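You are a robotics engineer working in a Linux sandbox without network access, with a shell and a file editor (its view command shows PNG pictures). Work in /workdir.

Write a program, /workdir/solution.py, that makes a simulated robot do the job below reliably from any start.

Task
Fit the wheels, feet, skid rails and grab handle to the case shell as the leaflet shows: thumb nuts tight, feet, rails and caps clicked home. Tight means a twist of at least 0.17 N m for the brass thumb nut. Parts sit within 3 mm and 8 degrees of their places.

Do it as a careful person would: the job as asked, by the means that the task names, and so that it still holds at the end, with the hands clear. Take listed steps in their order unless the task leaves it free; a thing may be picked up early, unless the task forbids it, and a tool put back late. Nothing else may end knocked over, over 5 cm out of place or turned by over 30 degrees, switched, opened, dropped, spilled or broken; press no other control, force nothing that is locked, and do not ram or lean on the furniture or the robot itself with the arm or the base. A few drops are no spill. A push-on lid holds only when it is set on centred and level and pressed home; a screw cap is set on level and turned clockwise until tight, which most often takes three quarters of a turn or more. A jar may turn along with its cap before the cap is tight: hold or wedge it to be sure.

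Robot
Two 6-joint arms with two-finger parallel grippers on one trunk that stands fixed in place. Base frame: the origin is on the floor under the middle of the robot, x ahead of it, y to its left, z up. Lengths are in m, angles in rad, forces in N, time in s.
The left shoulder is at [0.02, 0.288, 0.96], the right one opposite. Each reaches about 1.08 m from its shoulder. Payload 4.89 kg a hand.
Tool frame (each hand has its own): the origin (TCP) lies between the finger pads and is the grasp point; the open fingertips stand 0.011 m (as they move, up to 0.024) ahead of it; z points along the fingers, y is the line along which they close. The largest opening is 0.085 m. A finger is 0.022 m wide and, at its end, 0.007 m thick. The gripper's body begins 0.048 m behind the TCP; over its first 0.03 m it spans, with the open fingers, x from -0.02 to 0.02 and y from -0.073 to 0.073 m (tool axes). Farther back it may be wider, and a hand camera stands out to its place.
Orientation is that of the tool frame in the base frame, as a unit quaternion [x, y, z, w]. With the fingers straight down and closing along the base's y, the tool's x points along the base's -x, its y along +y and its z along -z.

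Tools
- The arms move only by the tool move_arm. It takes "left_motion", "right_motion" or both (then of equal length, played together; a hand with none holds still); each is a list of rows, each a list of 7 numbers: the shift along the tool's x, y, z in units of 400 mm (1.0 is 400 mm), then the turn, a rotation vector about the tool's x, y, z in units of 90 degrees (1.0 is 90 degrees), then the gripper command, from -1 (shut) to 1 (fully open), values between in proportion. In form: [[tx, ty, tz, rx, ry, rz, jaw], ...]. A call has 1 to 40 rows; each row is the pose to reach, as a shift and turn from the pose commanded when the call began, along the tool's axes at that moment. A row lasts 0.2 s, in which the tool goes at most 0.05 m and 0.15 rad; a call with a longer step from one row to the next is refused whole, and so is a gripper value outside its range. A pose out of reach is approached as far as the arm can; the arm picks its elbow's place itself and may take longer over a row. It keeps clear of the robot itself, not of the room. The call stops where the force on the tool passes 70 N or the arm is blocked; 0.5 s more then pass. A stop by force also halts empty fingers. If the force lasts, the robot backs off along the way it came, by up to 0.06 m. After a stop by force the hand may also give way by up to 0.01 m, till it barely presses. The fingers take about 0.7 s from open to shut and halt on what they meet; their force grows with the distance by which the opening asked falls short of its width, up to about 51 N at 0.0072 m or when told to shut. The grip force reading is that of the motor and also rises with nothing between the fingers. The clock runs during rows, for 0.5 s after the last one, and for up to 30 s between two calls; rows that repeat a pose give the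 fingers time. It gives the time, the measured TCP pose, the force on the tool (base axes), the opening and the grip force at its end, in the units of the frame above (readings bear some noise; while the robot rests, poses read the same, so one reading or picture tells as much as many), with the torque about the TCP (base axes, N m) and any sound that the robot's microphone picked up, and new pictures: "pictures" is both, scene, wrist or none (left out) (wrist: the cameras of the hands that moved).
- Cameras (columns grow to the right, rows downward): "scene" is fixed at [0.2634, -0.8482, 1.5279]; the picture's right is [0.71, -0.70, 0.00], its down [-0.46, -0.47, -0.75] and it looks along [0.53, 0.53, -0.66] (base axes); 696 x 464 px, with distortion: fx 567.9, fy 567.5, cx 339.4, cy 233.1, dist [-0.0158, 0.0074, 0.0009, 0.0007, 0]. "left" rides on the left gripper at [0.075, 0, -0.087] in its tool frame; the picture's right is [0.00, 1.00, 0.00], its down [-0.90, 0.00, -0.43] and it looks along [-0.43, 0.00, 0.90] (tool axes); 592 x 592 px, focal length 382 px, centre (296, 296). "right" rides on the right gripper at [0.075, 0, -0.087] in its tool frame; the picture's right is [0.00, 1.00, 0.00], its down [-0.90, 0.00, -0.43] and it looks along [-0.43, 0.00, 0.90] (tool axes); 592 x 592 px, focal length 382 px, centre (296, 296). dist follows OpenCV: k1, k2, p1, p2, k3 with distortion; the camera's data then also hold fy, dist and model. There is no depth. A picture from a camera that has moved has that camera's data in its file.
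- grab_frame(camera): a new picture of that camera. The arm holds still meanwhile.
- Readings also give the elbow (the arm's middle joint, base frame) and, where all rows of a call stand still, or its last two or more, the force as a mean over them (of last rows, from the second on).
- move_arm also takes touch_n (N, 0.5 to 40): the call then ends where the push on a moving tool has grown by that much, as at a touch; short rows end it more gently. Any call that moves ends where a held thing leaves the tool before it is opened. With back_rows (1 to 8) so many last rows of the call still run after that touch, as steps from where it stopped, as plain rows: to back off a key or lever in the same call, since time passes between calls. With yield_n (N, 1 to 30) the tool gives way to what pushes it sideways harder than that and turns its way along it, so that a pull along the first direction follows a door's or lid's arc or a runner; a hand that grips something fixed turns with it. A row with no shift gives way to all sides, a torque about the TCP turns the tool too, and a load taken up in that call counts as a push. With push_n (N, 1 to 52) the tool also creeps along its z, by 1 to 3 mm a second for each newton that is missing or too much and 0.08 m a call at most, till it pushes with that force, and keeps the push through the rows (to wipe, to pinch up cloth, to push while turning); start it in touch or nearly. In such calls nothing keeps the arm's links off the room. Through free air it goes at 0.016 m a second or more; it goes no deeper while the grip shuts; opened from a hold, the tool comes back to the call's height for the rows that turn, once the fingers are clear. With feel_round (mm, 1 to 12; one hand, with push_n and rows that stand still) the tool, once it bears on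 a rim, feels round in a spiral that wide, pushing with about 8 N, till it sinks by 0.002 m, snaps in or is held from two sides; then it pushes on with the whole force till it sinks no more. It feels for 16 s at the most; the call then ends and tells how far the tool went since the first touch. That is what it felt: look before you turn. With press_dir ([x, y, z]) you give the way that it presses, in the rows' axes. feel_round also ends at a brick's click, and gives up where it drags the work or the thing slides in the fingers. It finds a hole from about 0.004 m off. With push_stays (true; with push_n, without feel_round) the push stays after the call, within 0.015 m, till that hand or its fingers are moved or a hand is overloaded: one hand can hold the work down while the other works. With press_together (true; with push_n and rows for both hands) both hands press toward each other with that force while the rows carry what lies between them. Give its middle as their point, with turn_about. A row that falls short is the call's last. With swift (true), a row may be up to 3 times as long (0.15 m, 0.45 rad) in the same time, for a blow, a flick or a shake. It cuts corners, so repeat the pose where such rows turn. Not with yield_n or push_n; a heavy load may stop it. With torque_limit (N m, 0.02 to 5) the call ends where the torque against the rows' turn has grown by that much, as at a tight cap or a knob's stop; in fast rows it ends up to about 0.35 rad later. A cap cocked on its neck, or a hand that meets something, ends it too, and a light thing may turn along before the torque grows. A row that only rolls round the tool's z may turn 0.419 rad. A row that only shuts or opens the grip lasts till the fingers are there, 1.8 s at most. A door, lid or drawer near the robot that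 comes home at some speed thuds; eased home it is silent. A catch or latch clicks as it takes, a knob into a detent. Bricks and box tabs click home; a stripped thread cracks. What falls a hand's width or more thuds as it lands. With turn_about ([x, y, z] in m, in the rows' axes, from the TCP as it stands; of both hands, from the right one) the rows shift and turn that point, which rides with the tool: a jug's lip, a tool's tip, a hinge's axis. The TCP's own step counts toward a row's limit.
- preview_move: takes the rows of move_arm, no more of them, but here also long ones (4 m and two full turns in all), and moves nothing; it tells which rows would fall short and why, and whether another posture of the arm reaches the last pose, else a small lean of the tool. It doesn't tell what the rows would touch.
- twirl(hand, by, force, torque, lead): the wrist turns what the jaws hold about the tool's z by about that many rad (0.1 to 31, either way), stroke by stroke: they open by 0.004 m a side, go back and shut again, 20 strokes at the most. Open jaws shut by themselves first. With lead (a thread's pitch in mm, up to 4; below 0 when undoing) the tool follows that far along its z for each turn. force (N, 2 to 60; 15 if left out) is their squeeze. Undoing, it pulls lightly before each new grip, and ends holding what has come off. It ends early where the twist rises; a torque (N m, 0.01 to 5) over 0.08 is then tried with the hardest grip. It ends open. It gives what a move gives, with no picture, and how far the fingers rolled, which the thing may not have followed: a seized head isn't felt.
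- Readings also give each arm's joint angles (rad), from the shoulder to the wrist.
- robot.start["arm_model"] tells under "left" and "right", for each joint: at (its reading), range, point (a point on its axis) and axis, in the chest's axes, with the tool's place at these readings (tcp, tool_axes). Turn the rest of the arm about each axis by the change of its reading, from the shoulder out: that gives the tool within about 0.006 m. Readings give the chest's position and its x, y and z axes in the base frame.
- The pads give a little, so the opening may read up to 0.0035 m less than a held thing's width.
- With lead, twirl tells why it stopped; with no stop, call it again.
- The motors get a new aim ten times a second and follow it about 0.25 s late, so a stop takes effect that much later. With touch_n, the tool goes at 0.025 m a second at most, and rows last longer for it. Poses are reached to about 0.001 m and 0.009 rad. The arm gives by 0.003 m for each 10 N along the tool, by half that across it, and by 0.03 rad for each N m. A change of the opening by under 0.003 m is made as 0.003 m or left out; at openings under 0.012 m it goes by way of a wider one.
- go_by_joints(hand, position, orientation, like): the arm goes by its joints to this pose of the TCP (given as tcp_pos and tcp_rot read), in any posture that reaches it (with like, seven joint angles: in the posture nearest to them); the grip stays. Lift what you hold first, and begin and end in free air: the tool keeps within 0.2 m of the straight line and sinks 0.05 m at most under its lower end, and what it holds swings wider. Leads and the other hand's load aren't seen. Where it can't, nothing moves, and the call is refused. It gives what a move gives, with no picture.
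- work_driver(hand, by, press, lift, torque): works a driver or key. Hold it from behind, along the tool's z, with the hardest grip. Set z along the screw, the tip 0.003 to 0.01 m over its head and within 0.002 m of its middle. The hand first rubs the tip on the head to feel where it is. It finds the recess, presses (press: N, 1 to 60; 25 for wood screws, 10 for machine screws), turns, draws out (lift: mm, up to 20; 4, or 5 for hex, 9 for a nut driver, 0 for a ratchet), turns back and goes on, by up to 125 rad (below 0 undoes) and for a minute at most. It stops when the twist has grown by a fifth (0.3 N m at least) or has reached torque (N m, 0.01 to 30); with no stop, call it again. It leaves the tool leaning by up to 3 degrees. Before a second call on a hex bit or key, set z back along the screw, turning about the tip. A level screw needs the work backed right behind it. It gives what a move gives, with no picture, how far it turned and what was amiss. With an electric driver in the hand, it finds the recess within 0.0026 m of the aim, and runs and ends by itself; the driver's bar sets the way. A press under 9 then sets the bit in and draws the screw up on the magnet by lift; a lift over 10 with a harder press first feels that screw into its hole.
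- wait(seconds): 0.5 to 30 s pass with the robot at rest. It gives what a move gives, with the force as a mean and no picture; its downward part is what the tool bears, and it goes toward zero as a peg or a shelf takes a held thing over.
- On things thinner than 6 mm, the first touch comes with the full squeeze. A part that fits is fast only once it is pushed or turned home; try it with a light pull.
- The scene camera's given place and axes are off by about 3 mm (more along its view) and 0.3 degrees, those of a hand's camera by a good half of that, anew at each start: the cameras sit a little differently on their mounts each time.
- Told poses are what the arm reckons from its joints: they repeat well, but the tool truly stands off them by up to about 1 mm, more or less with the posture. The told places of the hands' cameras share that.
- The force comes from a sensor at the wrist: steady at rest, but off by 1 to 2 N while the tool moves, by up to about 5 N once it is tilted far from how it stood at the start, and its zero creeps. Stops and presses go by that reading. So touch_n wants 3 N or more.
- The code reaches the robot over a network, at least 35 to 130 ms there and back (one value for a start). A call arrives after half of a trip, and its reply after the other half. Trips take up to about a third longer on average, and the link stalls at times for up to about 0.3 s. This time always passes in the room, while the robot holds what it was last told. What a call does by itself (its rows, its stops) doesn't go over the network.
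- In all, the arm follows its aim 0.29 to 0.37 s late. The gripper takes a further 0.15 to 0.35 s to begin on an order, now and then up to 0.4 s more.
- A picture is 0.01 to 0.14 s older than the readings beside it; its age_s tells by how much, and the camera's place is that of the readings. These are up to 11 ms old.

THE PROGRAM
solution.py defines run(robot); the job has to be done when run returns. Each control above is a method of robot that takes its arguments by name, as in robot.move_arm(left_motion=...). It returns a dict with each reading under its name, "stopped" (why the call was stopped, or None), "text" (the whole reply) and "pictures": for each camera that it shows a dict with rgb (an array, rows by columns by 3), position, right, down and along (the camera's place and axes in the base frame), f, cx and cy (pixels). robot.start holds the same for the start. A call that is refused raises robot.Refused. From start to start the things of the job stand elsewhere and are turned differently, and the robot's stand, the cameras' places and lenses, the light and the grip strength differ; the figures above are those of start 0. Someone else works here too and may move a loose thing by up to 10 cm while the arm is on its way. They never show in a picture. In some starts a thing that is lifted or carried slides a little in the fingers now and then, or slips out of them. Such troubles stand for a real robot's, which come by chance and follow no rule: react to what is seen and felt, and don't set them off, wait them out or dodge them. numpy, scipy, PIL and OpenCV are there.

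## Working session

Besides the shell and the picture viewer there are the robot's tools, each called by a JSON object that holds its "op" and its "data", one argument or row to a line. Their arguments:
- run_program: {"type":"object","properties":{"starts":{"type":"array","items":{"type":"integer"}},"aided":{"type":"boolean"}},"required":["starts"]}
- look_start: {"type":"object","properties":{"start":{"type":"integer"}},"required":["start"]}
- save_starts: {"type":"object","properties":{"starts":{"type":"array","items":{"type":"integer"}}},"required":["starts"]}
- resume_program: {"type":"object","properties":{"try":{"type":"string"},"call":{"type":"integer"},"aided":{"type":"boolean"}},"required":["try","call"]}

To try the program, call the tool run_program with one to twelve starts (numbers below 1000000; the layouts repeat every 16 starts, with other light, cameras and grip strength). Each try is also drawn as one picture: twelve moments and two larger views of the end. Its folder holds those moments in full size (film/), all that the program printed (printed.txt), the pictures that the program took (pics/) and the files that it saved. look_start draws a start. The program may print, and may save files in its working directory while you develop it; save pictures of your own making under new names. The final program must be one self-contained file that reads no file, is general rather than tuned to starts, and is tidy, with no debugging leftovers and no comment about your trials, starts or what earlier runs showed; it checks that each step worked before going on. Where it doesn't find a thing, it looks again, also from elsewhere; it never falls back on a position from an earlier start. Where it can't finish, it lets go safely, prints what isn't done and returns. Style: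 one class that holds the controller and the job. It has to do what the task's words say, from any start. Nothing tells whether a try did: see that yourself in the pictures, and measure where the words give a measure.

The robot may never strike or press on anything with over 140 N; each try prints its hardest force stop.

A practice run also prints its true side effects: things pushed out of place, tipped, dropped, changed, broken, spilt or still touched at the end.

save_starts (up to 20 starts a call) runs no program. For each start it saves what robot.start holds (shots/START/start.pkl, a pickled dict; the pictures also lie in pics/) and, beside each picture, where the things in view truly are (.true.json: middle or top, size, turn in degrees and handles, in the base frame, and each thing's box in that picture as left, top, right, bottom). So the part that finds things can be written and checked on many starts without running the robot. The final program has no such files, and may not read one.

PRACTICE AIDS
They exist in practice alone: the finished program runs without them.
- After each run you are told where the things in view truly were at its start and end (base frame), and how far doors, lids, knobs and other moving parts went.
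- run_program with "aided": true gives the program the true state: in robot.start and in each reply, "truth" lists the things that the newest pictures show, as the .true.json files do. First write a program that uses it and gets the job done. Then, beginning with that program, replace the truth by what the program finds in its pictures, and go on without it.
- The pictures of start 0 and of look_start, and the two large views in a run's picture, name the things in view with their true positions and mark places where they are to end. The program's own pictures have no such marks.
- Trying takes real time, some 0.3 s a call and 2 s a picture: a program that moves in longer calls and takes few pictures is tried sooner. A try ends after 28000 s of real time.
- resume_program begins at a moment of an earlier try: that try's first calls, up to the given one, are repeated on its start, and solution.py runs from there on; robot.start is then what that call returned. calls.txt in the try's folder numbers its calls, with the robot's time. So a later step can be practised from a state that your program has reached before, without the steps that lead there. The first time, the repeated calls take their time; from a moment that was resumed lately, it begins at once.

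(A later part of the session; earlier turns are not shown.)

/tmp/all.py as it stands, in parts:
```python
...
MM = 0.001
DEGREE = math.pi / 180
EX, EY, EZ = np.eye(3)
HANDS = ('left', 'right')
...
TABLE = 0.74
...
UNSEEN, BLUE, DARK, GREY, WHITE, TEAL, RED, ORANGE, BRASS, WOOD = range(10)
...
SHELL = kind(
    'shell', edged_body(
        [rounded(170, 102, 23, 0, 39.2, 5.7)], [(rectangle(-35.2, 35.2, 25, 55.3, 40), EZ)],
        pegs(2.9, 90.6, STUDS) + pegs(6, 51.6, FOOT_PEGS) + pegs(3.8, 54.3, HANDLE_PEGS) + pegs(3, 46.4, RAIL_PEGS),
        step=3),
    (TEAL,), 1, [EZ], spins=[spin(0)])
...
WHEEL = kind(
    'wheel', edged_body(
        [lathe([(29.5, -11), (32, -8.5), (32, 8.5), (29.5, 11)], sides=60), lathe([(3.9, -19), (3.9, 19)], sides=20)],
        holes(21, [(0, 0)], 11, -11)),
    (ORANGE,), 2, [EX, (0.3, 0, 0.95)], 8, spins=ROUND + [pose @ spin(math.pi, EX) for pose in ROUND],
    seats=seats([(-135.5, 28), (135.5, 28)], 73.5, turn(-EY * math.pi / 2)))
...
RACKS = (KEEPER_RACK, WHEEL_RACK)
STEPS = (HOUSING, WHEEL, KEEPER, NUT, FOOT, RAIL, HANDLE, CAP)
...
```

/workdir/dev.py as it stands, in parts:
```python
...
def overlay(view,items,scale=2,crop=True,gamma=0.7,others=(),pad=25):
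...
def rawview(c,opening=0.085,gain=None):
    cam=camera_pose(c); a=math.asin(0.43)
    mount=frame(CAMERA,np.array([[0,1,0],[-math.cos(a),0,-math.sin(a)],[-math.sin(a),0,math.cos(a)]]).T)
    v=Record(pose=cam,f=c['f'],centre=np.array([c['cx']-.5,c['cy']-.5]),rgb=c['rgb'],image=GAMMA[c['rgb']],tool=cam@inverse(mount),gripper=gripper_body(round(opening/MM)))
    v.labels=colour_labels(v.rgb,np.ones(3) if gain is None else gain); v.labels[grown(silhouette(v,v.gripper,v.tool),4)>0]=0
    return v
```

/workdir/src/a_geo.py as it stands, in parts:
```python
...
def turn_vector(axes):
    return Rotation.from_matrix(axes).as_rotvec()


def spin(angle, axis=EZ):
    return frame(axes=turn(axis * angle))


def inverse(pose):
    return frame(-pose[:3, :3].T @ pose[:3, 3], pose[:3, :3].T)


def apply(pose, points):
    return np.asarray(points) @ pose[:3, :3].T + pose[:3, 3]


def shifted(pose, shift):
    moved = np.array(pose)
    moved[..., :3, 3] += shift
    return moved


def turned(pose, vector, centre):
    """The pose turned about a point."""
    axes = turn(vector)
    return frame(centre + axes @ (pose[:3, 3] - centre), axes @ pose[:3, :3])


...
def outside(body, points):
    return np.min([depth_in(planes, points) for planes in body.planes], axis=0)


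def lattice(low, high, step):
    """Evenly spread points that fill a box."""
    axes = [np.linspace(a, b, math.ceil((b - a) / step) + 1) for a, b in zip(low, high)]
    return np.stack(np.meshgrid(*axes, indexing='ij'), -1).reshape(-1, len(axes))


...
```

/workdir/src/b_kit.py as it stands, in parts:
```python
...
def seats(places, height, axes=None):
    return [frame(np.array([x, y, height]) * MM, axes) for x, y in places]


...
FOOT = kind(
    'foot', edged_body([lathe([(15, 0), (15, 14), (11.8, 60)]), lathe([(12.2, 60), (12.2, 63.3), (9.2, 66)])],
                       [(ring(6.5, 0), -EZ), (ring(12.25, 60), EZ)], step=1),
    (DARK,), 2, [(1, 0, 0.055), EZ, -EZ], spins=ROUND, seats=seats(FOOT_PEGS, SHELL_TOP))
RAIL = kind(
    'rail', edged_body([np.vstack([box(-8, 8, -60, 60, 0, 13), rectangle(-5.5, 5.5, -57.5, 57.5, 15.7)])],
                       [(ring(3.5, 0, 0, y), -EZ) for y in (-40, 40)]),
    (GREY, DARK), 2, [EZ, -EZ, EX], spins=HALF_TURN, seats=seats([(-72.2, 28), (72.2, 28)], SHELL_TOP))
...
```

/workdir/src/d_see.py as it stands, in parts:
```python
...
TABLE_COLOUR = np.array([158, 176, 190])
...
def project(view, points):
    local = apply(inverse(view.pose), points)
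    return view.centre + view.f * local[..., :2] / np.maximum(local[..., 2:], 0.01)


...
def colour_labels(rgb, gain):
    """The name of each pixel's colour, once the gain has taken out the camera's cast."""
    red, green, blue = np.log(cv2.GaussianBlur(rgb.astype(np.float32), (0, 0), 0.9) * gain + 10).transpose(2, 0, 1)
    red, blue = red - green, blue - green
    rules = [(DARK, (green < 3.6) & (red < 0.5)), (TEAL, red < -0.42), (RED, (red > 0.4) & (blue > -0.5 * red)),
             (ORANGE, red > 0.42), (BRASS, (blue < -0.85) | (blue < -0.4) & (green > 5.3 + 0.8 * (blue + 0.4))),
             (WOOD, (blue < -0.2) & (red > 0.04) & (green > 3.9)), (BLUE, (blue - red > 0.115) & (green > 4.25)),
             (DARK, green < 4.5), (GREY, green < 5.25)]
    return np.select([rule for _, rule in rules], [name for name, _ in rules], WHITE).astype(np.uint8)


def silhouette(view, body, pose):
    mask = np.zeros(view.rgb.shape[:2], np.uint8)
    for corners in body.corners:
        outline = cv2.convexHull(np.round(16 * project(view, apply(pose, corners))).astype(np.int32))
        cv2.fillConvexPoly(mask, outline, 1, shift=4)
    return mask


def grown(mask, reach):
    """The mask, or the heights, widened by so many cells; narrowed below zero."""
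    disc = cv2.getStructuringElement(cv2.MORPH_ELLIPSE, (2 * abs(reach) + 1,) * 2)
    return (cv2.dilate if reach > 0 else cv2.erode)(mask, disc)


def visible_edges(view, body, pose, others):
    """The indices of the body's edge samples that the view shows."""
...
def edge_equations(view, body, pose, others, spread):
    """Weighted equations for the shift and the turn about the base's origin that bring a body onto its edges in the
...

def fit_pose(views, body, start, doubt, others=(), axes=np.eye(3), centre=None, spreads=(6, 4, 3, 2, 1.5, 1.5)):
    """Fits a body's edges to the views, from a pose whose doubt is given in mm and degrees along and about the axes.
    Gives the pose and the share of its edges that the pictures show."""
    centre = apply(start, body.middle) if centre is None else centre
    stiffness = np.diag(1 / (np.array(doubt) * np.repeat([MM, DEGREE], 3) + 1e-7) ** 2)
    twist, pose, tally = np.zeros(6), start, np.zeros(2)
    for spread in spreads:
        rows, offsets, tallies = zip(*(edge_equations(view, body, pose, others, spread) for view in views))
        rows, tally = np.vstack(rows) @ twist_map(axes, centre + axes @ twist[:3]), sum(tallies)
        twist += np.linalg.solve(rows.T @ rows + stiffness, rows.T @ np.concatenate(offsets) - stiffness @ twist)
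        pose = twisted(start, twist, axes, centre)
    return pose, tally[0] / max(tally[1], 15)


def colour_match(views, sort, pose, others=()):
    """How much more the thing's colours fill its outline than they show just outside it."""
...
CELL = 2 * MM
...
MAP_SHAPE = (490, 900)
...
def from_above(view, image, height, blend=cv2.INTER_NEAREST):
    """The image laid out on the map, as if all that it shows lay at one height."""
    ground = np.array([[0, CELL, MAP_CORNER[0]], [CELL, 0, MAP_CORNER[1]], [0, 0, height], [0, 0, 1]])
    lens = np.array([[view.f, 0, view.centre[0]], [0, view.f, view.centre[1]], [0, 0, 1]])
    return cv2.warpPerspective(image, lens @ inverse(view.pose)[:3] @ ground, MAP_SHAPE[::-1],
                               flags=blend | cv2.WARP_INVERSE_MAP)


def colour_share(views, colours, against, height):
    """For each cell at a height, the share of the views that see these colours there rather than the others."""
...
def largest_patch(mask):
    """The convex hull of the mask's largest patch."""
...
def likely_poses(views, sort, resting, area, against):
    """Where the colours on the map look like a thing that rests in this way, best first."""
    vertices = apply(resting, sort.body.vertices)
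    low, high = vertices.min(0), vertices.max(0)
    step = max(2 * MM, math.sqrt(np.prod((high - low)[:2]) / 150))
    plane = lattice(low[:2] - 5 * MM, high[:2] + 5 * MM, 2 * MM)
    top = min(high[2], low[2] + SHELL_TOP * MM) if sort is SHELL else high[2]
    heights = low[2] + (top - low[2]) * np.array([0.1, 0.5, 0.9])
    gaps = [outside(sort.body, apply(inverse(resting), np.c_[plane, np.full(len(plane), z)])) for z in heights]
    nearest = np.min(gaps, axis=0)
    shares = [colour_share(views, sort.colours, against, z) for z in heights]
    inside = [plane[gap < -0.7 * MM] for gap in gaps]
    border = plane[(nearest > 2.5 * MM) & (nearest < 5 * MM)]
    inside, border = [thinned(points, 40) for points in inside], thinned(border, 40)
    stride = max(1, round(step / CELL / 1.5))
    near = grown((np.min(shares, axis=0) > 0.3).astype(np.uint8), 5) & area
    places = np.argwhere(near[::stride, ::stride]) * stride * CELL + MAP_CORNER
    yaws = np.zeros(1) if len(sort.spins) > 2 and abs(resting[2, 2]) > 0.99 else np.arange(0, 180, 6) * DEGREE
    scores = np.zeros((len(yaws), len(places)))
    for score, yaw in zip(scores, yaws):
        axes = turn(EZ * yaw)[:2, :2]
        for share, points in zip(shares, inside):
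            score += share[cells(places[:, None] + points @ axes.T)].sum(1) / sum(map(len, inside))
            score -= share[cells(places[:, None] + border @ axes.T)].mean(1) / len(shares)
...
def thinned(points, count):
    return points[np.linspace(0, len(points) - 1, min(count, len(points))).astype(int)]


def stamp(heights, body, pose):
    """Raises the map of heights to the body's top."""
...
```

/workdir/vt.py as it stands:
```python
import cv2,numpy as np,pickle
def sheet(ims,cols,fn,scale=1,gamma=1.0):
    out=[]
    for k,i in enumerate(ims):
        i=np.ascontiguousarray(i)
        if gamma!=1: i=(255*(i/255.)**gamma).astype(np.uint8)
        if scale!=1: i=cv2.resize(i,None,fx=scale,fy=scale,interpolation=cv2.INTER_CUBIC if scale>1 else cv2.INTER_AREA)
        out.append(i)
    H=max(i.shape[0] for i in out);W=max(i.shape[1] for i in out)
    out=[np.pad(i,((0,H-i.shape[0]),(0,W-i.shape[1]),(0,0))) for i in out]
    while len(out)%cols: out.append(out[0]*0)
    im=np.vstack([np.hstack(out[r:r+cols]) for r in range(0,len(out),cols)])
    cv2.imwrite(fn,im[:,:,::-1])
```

View /workdir/v/a.png

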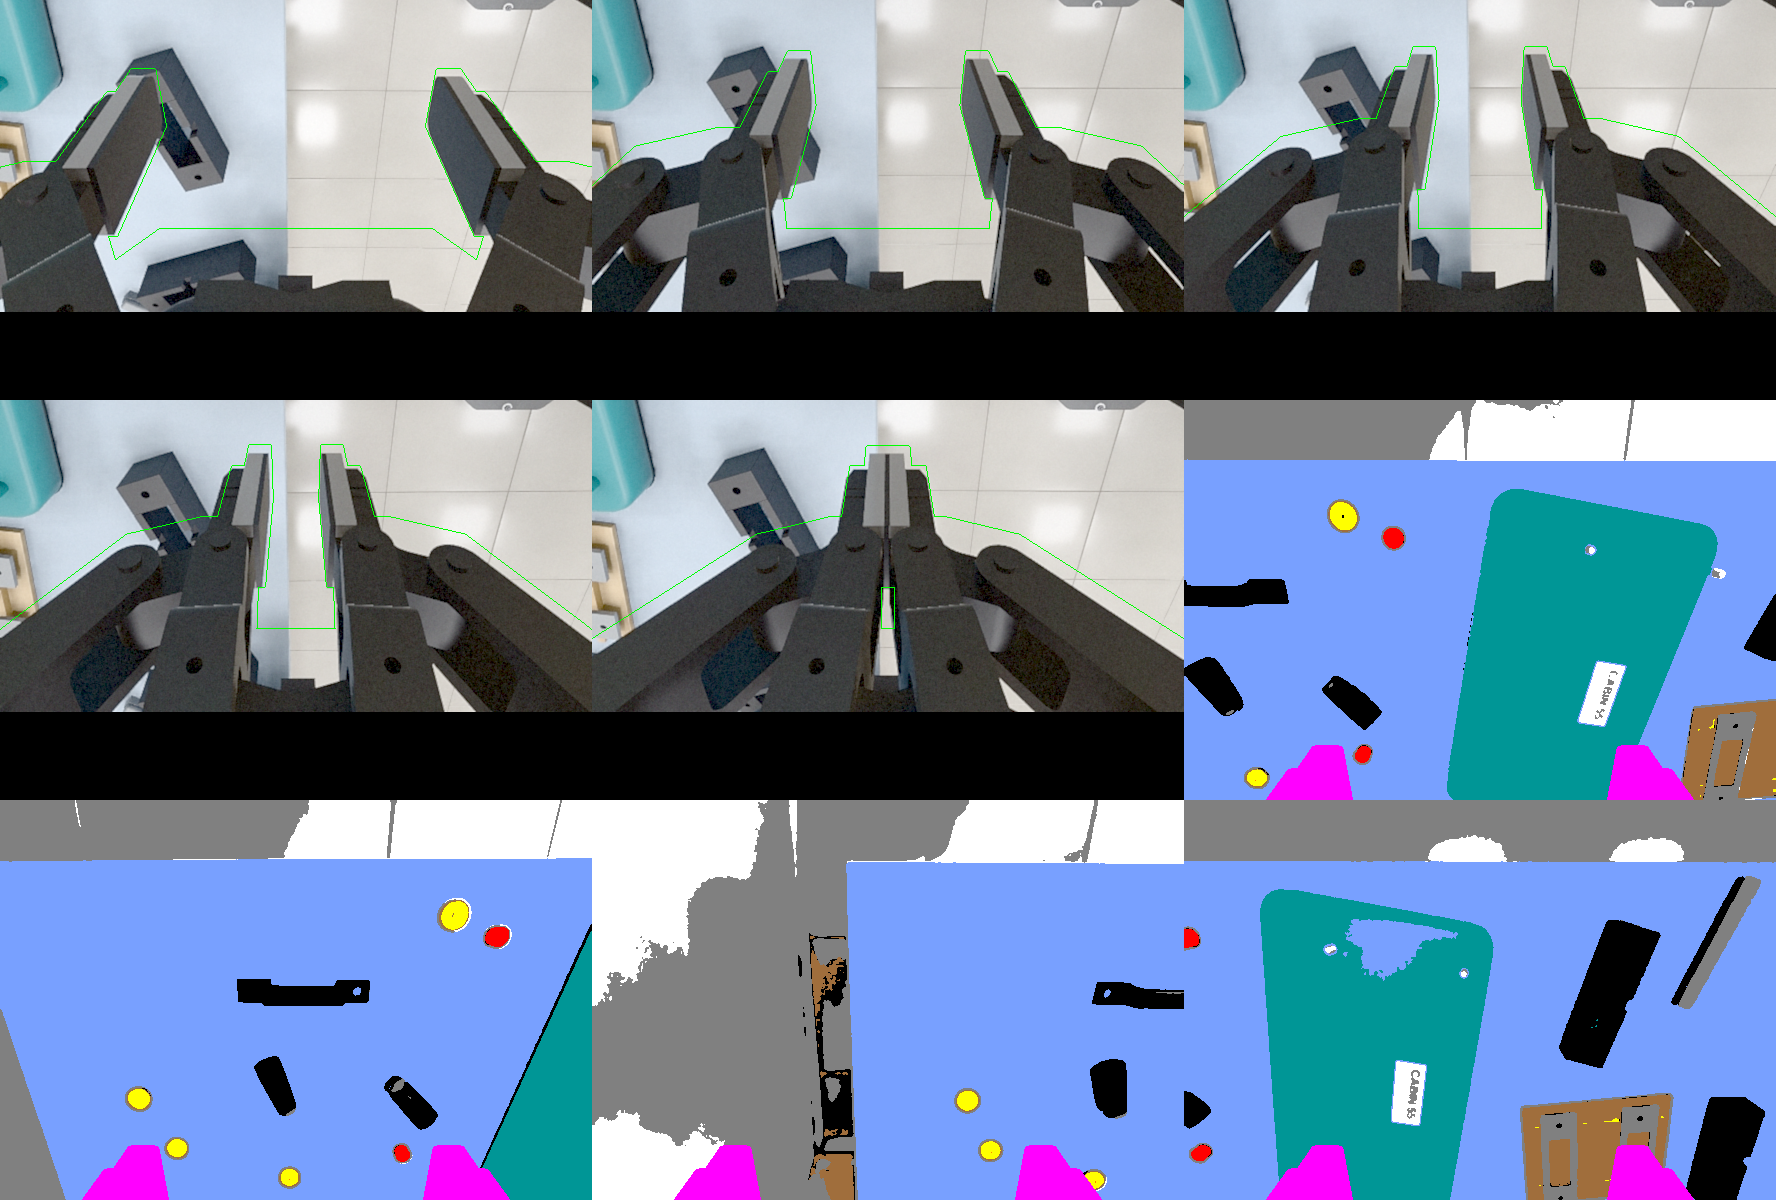

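```bash
cd /workdir && python - <<'E'
s=open('src/d_see.py').read()
s=s.replace("(TEAL, red < -0.42), (RED","(TEAL, red < np.where(green > 4.6, -0.26, -0.45)),\n             (RED")
open('src/d_see.py','w').write(s)
E
cat > src/f_job.py <<'E'


# ---------------------------------------------------------------- the controller and the job

ON_TABLE = np.array([1, 1, 0, 0, 0, 0.5])
LOOKOUTS = {'right': [(0.73, -0.08, 0), (0.8, -0.1, 15), (0.83, -0.35, 15), (0.73, -0.35, 0), (0.73, -0.62, 0),
                      (0.82, -0.6, 15)],
            'left': [(0.73, 0.4, 0), (0.83, 0.38, 15), (0.8, 0.12, 15), (0.73, 0.12, 0)]}


class CaseFitter:
    def __init__(self, robot):
        self.robot = robot
        self.tool, self.opening, self.jaw = {}, {}, dict.fromkeys(HANDS, 1.0)
        self.mount_error = dict.fromkeys(HANDS, np.eye(4))
        self.gain = {}
        self.shell = None
        self.loose, self.racks, self.fitted = [], [], []
        self.table = self.leaflet = None

    # ------------------------------------------------------------ what is where

    def things(self):
        """Every known thing, the fitted ones at their seats."""
        for part in self.fitted:
            part.pose = self.shell.pose @ part.seat
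        return [thing for thing in [self.shell, *self.racks, *self.loose, *self.fitted] if thing]

    def screens(self, thing):
        """The bodies that may hide a thing."""
        return [(other.sort.body, other.pose, 0.4 * MM) for other in self.things() if other is not thing]

    def label(self, view):
        view.labels = colour_labels(view.rgb, self.gain[view.hand])
        view.labels[grown(silhouette(view, view.gripper, view.tool), 4) > 0] = UNSEEN

    def balance(self, views):
        """Takes each camera's colour cast from the table."""
        for hand in HANDS:
            colours = np.vstack([from_above(view, view.rgb[:340], TABLE)[150:330:3, 150:720:3].reshape(-1, 3)
                                 for view in views if view.hand == hand]).astype(float)
            plain = colours[(colours.min(1) > 60) & (colours.min(1) > 0.6 * colours.max(1))]
            self.gain[hand] = (TABLE_COLOUR / np.median(plain, axis=0)).astype(np.float32)

    def map_room(self, views):
        """Finds the table's top, and the heights of the leaflet that stands on it."""
        every = range(BLUE, WOOD + 1)
        self.table = largest_patch(grown((colour_share(views, (BLUE, TEAL), every, TABLE) > 0.6).astype(np.uint8), -2))
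        paper = largest_patch((colour_share(views, (WHITE, GREY), every, TABLE) > 0.6) & (grown(self.table, -6) > 0))
        behind = np.maximum.accumulate(paper, axis=0)
        self.leaflet = grown(np.minimum(np.cumsum(behind, axis=0) * 2.5 * CELL, 0.3).astype(np.float32), 2)

    def measure(self, views, thing, doubt, **options):
        """Fits a resting thing in the views that show most of it. Gives its pose and how well it matches."""
        body, screens = thing.sort.body, self.screens(thing)
        shown = [len(visible_edges(view, body, thing.pose, screens)) for view in views]
        views = [views[k] for k in np.argsort(shown)[::-1][:3] if shown[k] >= max(8, 0.3 * max(shown))]
        if not views:
            return thing.pose, 0
        pose, edges = fit_pose(views, body, thing.pose, doubt, screens, **options)
        return pose, (edges + colour_match(views, thing.sort, pose, screens)) / 2

    def find(self, views, sorts, area):
        """The things of some sorts that the views show within an area."""
        candidates = []
        for sort in sorts:
            for resting in sort.rests:
                for guess in likely_poses(views, sort, resting, area, (BLUE, WOOD)):
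                    middle = apply(guess, sort.body.middle)
                    same_both_ways = len(sort.spins) > 1 and abs(resting[2, 2]) > 0.999 or sort is WHEEL
                    for angle in (0,) if same_both_ways else (0, math.pi):
                        thing = Record(sort=sort, pose=turned(guess, EZ * angle, middle))
                        thing.pose, thing.match = self.measure(views, thing, 5 * ON_TABLE)
                        thing.merit = thing.match + 0.03 * (resting is sort.rests[0])
                        candidates.append(thing)
        found, taken = [], np.zeros(MAP_SHAPE, np.float32)
        for thing in sorted(candidates, key=lambda candidate: -candidate.merit):
            own = np.zeros(MAP_SHAPE, np.float32)
            stamp(own, thing.sort.body, thing.pose)
            known = sum(other.sort is thing.sort for other in found + self.fitted)
            if thing.match > 0.55 and known < thing.sort.count and (taken[own > 0] > 0).mean() < 0.25:
                found.append(thing)
                taken += own
        self.candidates = candidates
        return found

    def take_stock(self, views):
        """Finds the shell, the racks and the loose parts anew."""
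        if not self.gain:
            self.balance(views)
        for view in views:
            self.label(view)
        if self.table is None:
            self.map_room(views)
        area = grown(self.table, 2) & (self.leaflet == 0)
        self.loose, self.racks = [], []
        fitted, self.fitted, self.shell = self.fitted, [], None
        shells = self.find(views, [SHELL], area)
        if shells:
            self.shell, self.fitted = shells[0], fitted
            self.loose = self.find(views, STEPS, area)
            self.racks = self.find(views, RACKS, area)
E
cat > t.py <<'E'
from dev import *
ims=[]
for s in sys.argv[1:]:
    log=pickle.load(open(f'runs/006_start{s}/log.pkl','rb'))
    J=CaseFitter(None); views=[]
    for e in log:
        v=rawview(e[2]); v.hand=e[1]; views.append(v)
    t=time.time(); 
    f=J.find
    def g(*a):
        t=time.time();r=f(*a); print(' t',round(time.time()-t,1),len(J.candidates),'runners-up',[(c.sort.name,round(c.match,2)) for c in sorted(J.candidates,key=lambda c:-c.match) if not any(c is x for x in r)][:12]); return r
    J.find=g
    J.take_stock(views)
    truth={(t['name'],tuple(t['centre'])):t for e in log for t in e[4]}.values()
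    for th in J.things():
        c=apply(th.pose,th.sort.body.middle); tr=min(truth,key=lambda t:np.linalg.norm(c-t['centre']))
        print(f"{th.sort.name:12s} {th.match:.2f} up {th.pose[2,2]:.2f}",c,((c-tr['centre'])*1000).round(1),round(math.degrees(math.atan2(th.pose[1,0],th.pose[0,0]))),tr['yaw'])
    H=TABLE+J.leaflet
    for th in J.things(): stamp(H,th.sort.body,th.pose)
    im=np.clip((H-TABLE)*2500+40*J.table,0,255).astype(np.uint8); ims.append(np.dstack([im]*3)[::-1,::-1])
sheet(ims,2,'v/a.png')
E
time python t.py 16 17
```

```text
 t 1.1 4 runners-up [('shell', np.float64(0.37)), ('shell', np.float64(0.36)), ('shell', np.float64(0.28)), ('shell', np.float64(0.27))]
 t 0.9 4 runners-up [('shell', np.float64(0.48)), ('shell', np.float64(0.46)), ('shell', np.float64(0.28)), ('shell', np.float64(0.27))]
real	0m3.614s
user	0m3.328s
sys	0m0.313s
```

View /workdir/v/a.png

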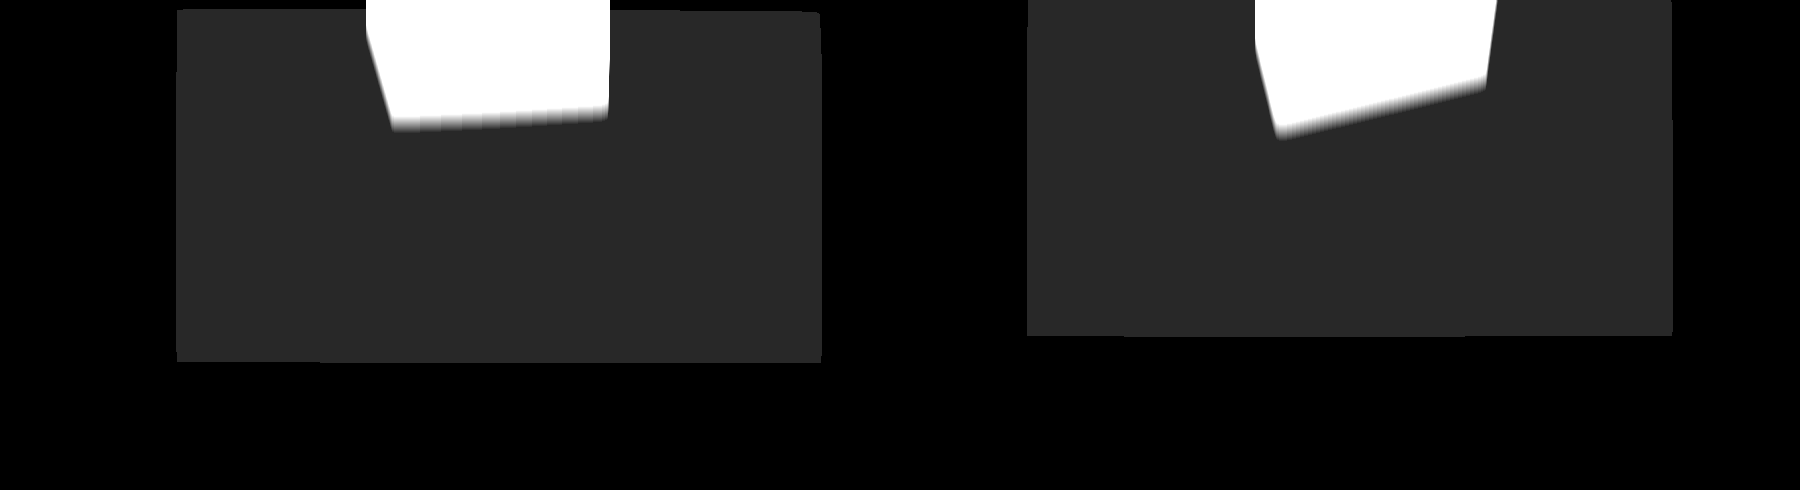

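```bash
cd /workdir && cat > t2.py <<'E'
from dev import *
ims=[]
for s in sys.argv[1:]:
    log=pickle.load(open(f'runs/006_start{s}/log.pkl','rb'))
    J=CaseFitter(None); views=[]
    for e in log:
        v=rawview(e[2]); v.hand=e[1]; views.append(v)
    J.take_stock(views)
    print([ (g[:3,3],np.degrees(turn_vector(g[:3,:3]))[2]) for g in likely_poses(views,SHELL,SHELL.rests[0],J.table,(BLUE,WOOD))],log[0][4][0])
    for c in J.candidates: print(c.pose[:3,3],np.degrees(turn_vector(c.pose[:3,:3])),c.match,colour_match(views[:2],SHELL,c.pose))
    c=max(J.candidates,key=lambda c:c.match)
    ims+=[overlay(views[i],[(SHELL.body,c.pose)],1,False) for i in (0,1,9)]
sheet(ims,3,'v/a.png')
E
time python t2.py 16 17
```

```text
[(array([ 0.892, -0.162,  0.74 ]), np.float64(84.0)), (array([ 0.92 , -0.302,  0.74 ]), np.float64(132.0))] {'name': 'teal case shell', 'centre': [0.907, -0.183, 0.785], 'size': [0.34, 0.204, 0.091], 'yaw': -93.0, 'tilt': 0, 'foot_top_z': [0.74, 0.83]}
[ 0.893 -0.16   0.74 ] [-0.    0.   84.01] 0.3553877981653958 0.5765213341356631
[ 0.893 -0.16   0.74 ] [ -0.     -0.    -96.178] 0.37218277714105974 0.5835203495108023
[ 0.92  -0.302  0.74 ] [  0.     -0.    132.074] 0.2836962278122278 0.37672326158130076
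[ 0.92  -0.302  0.74 ] [  0.      0.    -47.908] 0.27315683738717084 0.37414326581247614
[(array([ 0.822, -0.078,  0.74 ]), np.float64(89.99999999999999)), (array([0.836, 0.062, 0.74 ]), np.float64(162.0)), (array([ 1.186, -0.176,  0.74 ]), np.float64(84.0))] {'name': 'teal case shell', 'centre': [0.827, -0.063, 0.785], 'size': [0.34, 0.204, 0.091], 'yaw': 86.0, 'tilt': 0, 'foot_top_z': [0.74, 0.83]}
[ 0.823 -0.078  0.74 ] [ 0.    -0.    89.517] 0.47573917644360064 0.6679608951272464
[ 0.823 -0.078  0.74 ] [  0.     -0.    -90.468] 0.46462180168236455 0.6740837134975509
[0.837 0.062 0.74 ] [ -0.     -0.    162.053] 0.27020213604910664 0.36934157536131296
[0.837 0.062 0.74 ] [  0.     -0.    -18.075] 0.2800964428410564 0.3719629857081497
real	0m4.608s
user	0m4.308s
sys	0m0.376s
```

```bash
cd /workdir && python - <<'E'
s=open('src/d_see.py').read()
a=s.index("    step = max(2 * MM, math.sqrt"); b=s.index("    near = grown((np.min(shares")
s=s[:a]+'''    step = max(CELL, math.sqrt(np.prod((high - low)[:2])) / 30)
    plane = lattice(low[:2] - 3 * step, high[:2] + 3 * step, step)
    heights = low[2] + (sort.body.corners[0] @ resting[2, :3] + resting[2, 3] - low[2]).max() * np.array([0.1, 0.5, 0.9])
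    gaps = [outside(sort.body, apply(inverse(resting), np.c_[plane, np.full(len(plane), z)])) for z in heights]
    nearest = np.min(gaps, axis=0)
    shares = [colour_share(views, sort.colours, against, z) for z in heights]
    inside = [thinned(plane[gap < -0.5 * MM], 60) for gap in gaps]
    border = thinned(plane[(nearest > 2 * MM) & (nearest < 3 * step)], 80)
    stride = round(step / CELL)
'''+s[b:]
s=s.replace("    heights = low[2] + (sort.body.corners[0] @ resting[2, :3] + resting[2, 3] - low[2]).max() * np.array([0.1, 0.5, 0.9])\n","    heights = low[2] + (SHELL_TOP * MM if sort is SHELL else high[2] - low[2]) * np.array([0.1, 0.5, 0.9])\n")
s=s.replace("    return points[np.linspace(0, len(points) - 1, min(count, len(points))).astype(int)]","    return points[np.random.default_rng(0).permutation(len(points))[:count]]")
s=s.replace("def fit_pose(views, body, start, doubt, others=(), axes=np.eye(3), centre=None, spreads=(6, 4, 3, 2, 1.5, 1.5)):","def fit_pose(views, body, start, doubt, others=(), axes=np.eye(3), centre=None, spread=6):")
s=s.replace("""    for spread in spreads:
        rows, offsets, tallies = zip(*(edge_equations(view, body, pose, others, spread) for view in views))""","""    for reach in np.maximum(spread * 0.68 ** np.arange(math.ceil(2.6 * math.log(spread)) + 1), 1.5):
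        rows, offsets, tallies = zip(*(edge_equations(view, body, pose, others, reach) for view in views))""")
open('src/d_see.py','w').write(s)
s=open('src/f_job.py').read()
s=s.replace("self.measure(views, thing, 5 * ON_TABLE)","self.measure(views, thing, 10 * ON_TABLE, spread=3 + 70 * sort.body.radius)")
open('src/f_job.py','w').write(s)
E
sed -i 's/round(c.match,2)/round(float(c.match),2)/' t.py; time python t.py 16 17 18 19
```

```text
 t 1.6 6 runners-up [('shell', 0.77), ('shell', 0.25), ('shell', 0.24), ('shell', 0.23), ('shell', 0.23)]
 t 61.8 93 runners-up [('housing', 0.82), ('rail', 0.8), ('rail', 0.78), ('thumb nut', 0.78), ('thumb nut', 0.77), ('rail', 0.74), ('rail', 0.74), ('rail', 0.72), ('rail', 0.72), ('cap', 0.72), ('thumb nut', 0.69), ('cap', 0.69)]
 t 2.7 6 runners-up [('wheel rack', 0.44), ('keeper rack', 0.38), ('keeper rack', 0.27), ('wheel rack', 0.2)]
shell        0.81 up 1.00 [ 0.904 -0.185  0.785] [-2.6 -2.   0.3] -93 -93.0
keeper rack  0.75 up 1.00 [0.952 0.108 0.749] [ -6.9 -41.9 -10.5] 80 -99.0
wheel rack   0.62 up 1.00 [ 0.949 -0.468  0.748] [ -7.8 -40.6 -32. ] 84 172.0
cap          0.85 up 1.00 [ 0.813 -0.416  0.747] [-1.8 -2.3  0.5] 0 22.0
housing      0.84 up 1.00 [0.716 0.252 0.759] [0.4 1.3 0.3] 113 113.0
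rail         0.84 up -1.00 [0.773 0.354 0.748] [-0.   0.9 -0.2] -128 -128.0
cap          0.80 up 1.00 [ 0.677 -0.256  0.747] [-2.2 -1.1  0.5] 1 143.0
rail         0.81 up -1.00 [0.989 0.24  0.748] [-0.8  0.8 -0.1] -99 81.0
thumb nut    0.77 up 1.00 [ 0.826 -0.491  0.746] [ 10.6 -77.3  -1. ] -2 22.0
thumb nut    0.76 up 1.00 [ 0.858 -0.571  0.746] [-3.4 -1.6 -0. ] 5 -159.0
thumb nut    0.76 up 1.00 [ 0.679 -0.162  0.746] [-1.8 -1.3 -0. ] 2 -82.0
keeper       0.73 up 1.00 [0.959 0.151 0.759] [0.1 1.4 0.5] 82 -99.0
handle       0.67 up 1.00 [ 0.665 -0.396  0.757] [-1.6 -1.  -0.3] 83 -97.0
foot         0.64 up 0.05 [ 0.746 -0.461  0.757] [-3.6  1.1  2.8] 98 -80.0
keeper       0.64 up 1.00 [0.944 0.061 0.759] [-1.3 -1.   0.5] 83 -99.0
housing      0.62 up 1.00 [0.707 0.014 0.759] [-0.9 -0.7  0.3] 17 -161.0
wheel        0.62 up -0.00 [ 0.953 -0.43   0.78 ] [-3.8 -2.6 -0. ] -96 172.0
thumb nut    0.60 up 1.00 [ 0.683 -0.569  0.746] [ -67.1 -106.5   -8. ] -3 -80.0
 t 1.3 6 runners-up [('shell', 0.78), ('shell', 0.28), ('shell', 0.28), ('shell', 0.27), ('shell', 0.27)]
 t 50.0 91 runners-up [('thumb nut', 0.78), ('rail', 0.77), ('thumb nut', 0.76), ('rail', 0.74), ('rail', 0.73), ('rail', 0.73), ('thumb nut', 0.73), ('cap', 0.73), ('rail', 0.73), ('cap', 0.72), ('rail', 0.72), ('cap', 0.71)]
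 t 2.2 6 runners-up [('keeper rack', 0.45), ('wheel rack', 0.35), ('wheel rack', 0.24), ('keeper rack', 0.23)]
shell        0.83 up 1.00 [ 0.828 -0.063  0.785] [ 1.  -0.2  0.3] 86 86.0
keeper rack  0.78 up 1.00 [0.956 0.219 0.748] [  1.7  41.3 -10.5] 90 -90.0
wheel rack   0.63 up 1.00 [ 0.961 -0.353  0.748] [ -6.7 -40.2 -32. ] 78 166.0
keeper       0.85 up 1.00 [0.955 0.268 0.759] [1.2 0.4 0.5] 90 -90.0
cap          0.85 up 1.00 [ 0.964 -0.515  0.747] [ 2.6 -1.5  0.5] 0 -10.0
cap          0.82 up 1.00 [ 0.828 -0.422  0.747] [ 2.4 -2.4  0.5] -5 -164.0
keeper       0.79 up 1.00 [0.955 0.179 0.76 ] [1.2 0.8 0.5] 90 -90.0
handle       0.77 up 1.00 [ 0.727 -0.358  0.757] [ 2.  -2.3 -0.3] 97 -82.0
thumb nut    0.77 up 1.00 [ 0.871 -0.446  0.746] [ 1.8 -1.1 -0. ] 0 -91.0
thumb nut    0.76 up 1.00 [ 0.781 -0.498  0.746] [-45.  -78.4  -1. ] -2 -164.0
rail         0.78 up 0.00 [1.021 0.386 0.748] [1.7 0.4 0. ] -32 72.0
thumb nut    0.74 up 1.00 [ 1.098 -0.43   0.746] [ 2.1 -0.7 -0. ] -3 162.0
rail         0.73 up 1.00 [0.847 0.442 0.748] [ 2.6 -0.3 -0.1] 97 97.0
housing      0.69 up 1.00 [0.801 0.168 0.759] [ 1.8 -0.1  0.3] 93 93.0
thumb nut    0.69 up -1.00 [ 0.704 -0.49   0.746] [ -21.3 -134.1  -11. ] 177 -82.0
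foot         0.63 up 0.05 [ 0.847 -0.362  0.757] [ 2.6 -1.3  2.8] -39 142.0
foot         0.62 up 0.05 [ 0.831 -0.289  0.757] [ 3.9 -1.8  2.8] 18 -162.0
wheel        0.62 up 0.00 [ 0.949 -0.402  0.78 ] [ 3.  -0.5 -0. ] 75 166.0
housing      0.64 up -0.00 [0.773 0.268 0.76 ] [2.1 1.4 1. ] 151 -98.0
 t 1.2 6 runners-up [('shell', 0.74), ('shell', 0.33), ('shell', 0.33), ('shell', 0.32), ('shell', 0.32)]
 t 54.9 93 runners-up [('housing', 0.81), ('cap', 0.79), ('cap', 0.78), ('thumb nut', 0.77), ('rail', 0.77), ('thumb nut', 0.77), ('cap', 0.77), ('cap', 0.75), ('rail', 0.75), ('rail', 0.75), ('housing', 0.75), ('cap', 0.74)]
 t 2.8 6 runners-up [('keeper rack', 0.41), ('wheel rack', 0.4), ('wheel rack', 0.22), ('keeper rack', 0.21)]
shell        0.80 up 1.00 [0.816 0.006 0.785] [-0.1  1.6  0.3] -9 -9.0
keeper rack  0.80 up 1.00 [0.917 0.255 0.748] [ -3.5  42.2 -10.5] 96 -84.0
wheel rack   0.74 up 1.00 [ 1.059 -0.282  0.748] [  4.8  40.9 -32. ] 91 -179.0
cap          0.94 up 1.00 [ 0.677 -0.162  0.747] [1.8 0.1 0.5] 0 -101.0
thumb nut    0.90 up 1.00 [ 0.845 -0.529  0.746] [-63.9 -34.1   0. ] 1 -101.0
cap          0.89 up 1.00 [ 0.921 -0.222  0.748] [2.8 0.6 0.5] 1 -8.0
thumb nut    0.88 up 1.00 [ 0.912 -0.495  0.746] [ 2.6 -0.1  0. ] 1 -101.0
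thumb nut    0.87 up 1.00 [ 0.658 -0.206  0.746] [-17.  -44.1  -1. ] -2 -101.0
keeper       0.84 up 1.00 [0.911 0.304 0.759] [0.3 1.2 0.5] 96 -84.0
thumb nut    0.84 up 1.00 [ 0.955 -0.36   0.746] [ 2.2  0.4 -0. ] 1 79.0
housing      0.81 up 1.00 [0.907 0.405 0.759] [0.4 0.8 0.3] 91 91.0
handle       0.80 up 1.00 [ 0.727 -0.343  0.757] [ 1.9  0.6 -0.2] 89 89.0
keeper       0.79 up 1.00 [0.921 0.214 0.759] [0.3 1.4 0.5] 96 -84.0
foot         0.78 up 0.05 [ 0.845 -0.225  0.757] [ 1.1 -0.1  2.8] 43 -137.0
rail         0.80 up -0.00 [0.715 0.471 0.748] [ 1.   2.3 -0. ] 58 64.0
housing      0.77 up 1.00 [0.727 0.241 0.759] [0.8 2.2 0.3] 75 -105.0
rail         0.76 up 1.00 [0.682 0.34  0.748] [ 1.   1.5 -0.2] 72 72.0
wheel        0.67 up 0.00 [ 1.056 -0.323  0.78 ] [ 1.6  0.1 -0. ] 91 -179.0
wheel        0.66 up 0.00 [ 1.053 -0.232  0.78 ] [ 1.2  1.  -0. ] 88 -179.0
 t 1.5 6 runners-up [('shell', 0.82), ('shell', 0.25), ('shell', 0.24), ('shell', 0.23), ('shell', 0.21)]
 t 48.9 92 runners-up [('rail', 0.79), ('cap', 0.79), ('cap', 0.78), ('rail', 0.78), ('rail', 0.77), ('housing', 0.77), ('rail', 0.76), ('rail', 0.75), ('rail', 0.74), ('cap', 0.72), ('cap', 0.7), ('thumb nut', 0.7)]
 t 1.4 5 runners-up [('wheel rack', 0.36), ('keeper rack', 0.34), ('wheel rack', 0.19)]
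shell        0.91 up 1.00 [ 0.806 -0.114  0.785] [-1.1 -1.   0.3] -87 -87.0
keeper rack  0.78 up 1.00 [0.893 0.173 0.748] [  0.2  44.7 -10.5] 90 -90.0
wheel rack   0.73 up 1.00 [ 0.878 -0.39   0.748] [  0.5 -41.1 -32. ] 88 178.0
cap          0.89 up 1.00 [ 0.753 -0.325  0.748] [-1.3 -1.   0.5] -3 -115.0
cap          0.88 up 1.00 [ 0.652 -0.315  0.748] [-1.6 -0.5  0.5] 3 74.0
keeper       0.86 up 1.00 [0.893 0.219 0.759] [-1.   1.1  0.5] 90 -90.0
thumb nut    0.84 up 1.00 [ 0.653 -0.374  0.746] [ -1.5 -59.6  -1. ] -1 74.0
thumb nut    0.84 up 1.00 [ 0.718 -0.546  0.746] [-1.4 -0.7 -0. ] -1 -30.0
thumb nut    0.84 up 1.00 [ 0.781 -0.565  0.746] [-1.6 -0.3 -0. ] 0 -18.0
thumb nut    0.82 up 1.00 [ 0.71  -0.344  0.746] [-44.5 -20.   -1. ] -3 -115.0
housing      0.78 up 1.00 [0.723 0.143 0.759] [-0.   1.   0.3] 94 -86.0
rail         0.81 up -1.00 [0.733 0.35  0.748] [-0.8  0.6 -0.2] -147 33.0
keeper       0.76 up 1.00 [0.892 0.129 0.76 ] [-0.6  1.2  0.5] 90 -90.0
rail         0.75 up 1.00 [0.95  0.338 0.748] [ 0.2  1.  -0.1] 64 -116.0
handle       0.74 up 1.00 [ 0.752 -0.441  0.757] [-1.1 -0.7 -0.2] 135 135.0
foot         0.72 up 0.05 [ 1.027 -0.542  0.757] [-2.9 -1.7  2.8] 123 -53.0
wheel        0.61 up 0.00 [ 0.877 -0.351  0.78 ] [-1.2 -1.6  0. ] 89 178.0
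housing      0.62 up -1.00 [0.712 0.225 0.759] [-0.9  2.9  0.3] -104 -102.0
real	3m52.556s
user	3m20.424s
sys	0m32.584s
```

```bash
cd /workdir && sed -i 's/\[(1, 0, 0.055), EZ, -EZ\]/[(1, 0, -0.057), EZ, -EZ]/' src/b_kit.py && python -m cProfile -s tottime t.py 18 2>&1 | sed -n '/ncalls/,+14p'
cat > t2.py <<'E'
from dev import *
log=pickle.load(open(f'runs/004_start0/log.pkl','rb'))
ims=[]
for i,c in ((4,0),(5,0),(6,0),(7,0),(29,0),(30,0),(31,0),(32,0)):
    v=rawview(log[i][2]); 
    for kind_,p,yaw in ((RAIL,(.773,.353),-128),(RAIL,(.99,.239),81),(FOOT,(.75,-.462),-80+180),(FOOT,(.909,-.697),-151+180)):
        P=shifted(spin(yaw*DEGREE)@kind_.rests[0],np.r_[p,0])
        w=project(v,P[:3,3]); 
        if (i<10)==(kind_ is RAIL) and abs(w[0]-296)<120 and abs(w[1]-230)<120:
            P,e=fit_pose([v],kind_.body,P,5*ON_TABLE,spread=10); print(i,e,colour_match([v],kind_,P))
            ims.append(overlay(v,[(kind_.body,P)],2,gamma=0.55))
sheet(ims,4,'v/a.png')
E
python t2.py
```

```text
   ncalls  tottime  percall  cumtime  percall filename:lineno(function)
       25   25.634    1.025   54.865    2.195 all.py:569(likely_poses)
     3916   14.605    0.004   22.873    0.006 all.py:538(cells)
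    53142    4.420    0.000    4.502    0.000 _methods.py:98(_clip)
      847    3.997    0.005    5.290    0.006 all.py:556(<genexpr>)
    14075    3.817    0.000    3.817    0.000 {method 'astype' of 'numpy.ndarray' objects}
   123906    2.395    0.000    2.395    0.000 {method 'reduce' of 'numpy.ufunc' objects}
      780    1.242    0.002    1.242    0.002 {warpPerspective}
     1915    0.908    0.000    3.129    0.002 all.py:454(edge_offsets)
    43394    0.808    0.000    1.459    0.000 all.py:193(passing)
    11665    0.792    0.000    3.065    0.000 all.py:186(hidden)
     5745    0.725    0.000    0.725    0.000 {remap}
     7660    0.508    0.000    1.280    0.000 all.py:465(<genexpr>)
      627    0.409    0.001    0.409    0.001 {dilate}
     2965    0.380    0.000    4.062    0.001 all.py:440(visible_edges)
4 0.4544690324262505 0.9401290055819723
5 0.6196674782674345 0.9773878660570864
6 0.5238870950930358 0.9162081613938561
7 0.5136105393778192 0.9300127713920817
29 0.7696205591231946 0.9585193720293821
30 0.595865140765844 0.8181657604099719
31 0.6893491825925369 0.7705297241485213
32 0.6167913852557689 0.9003539879061794
```

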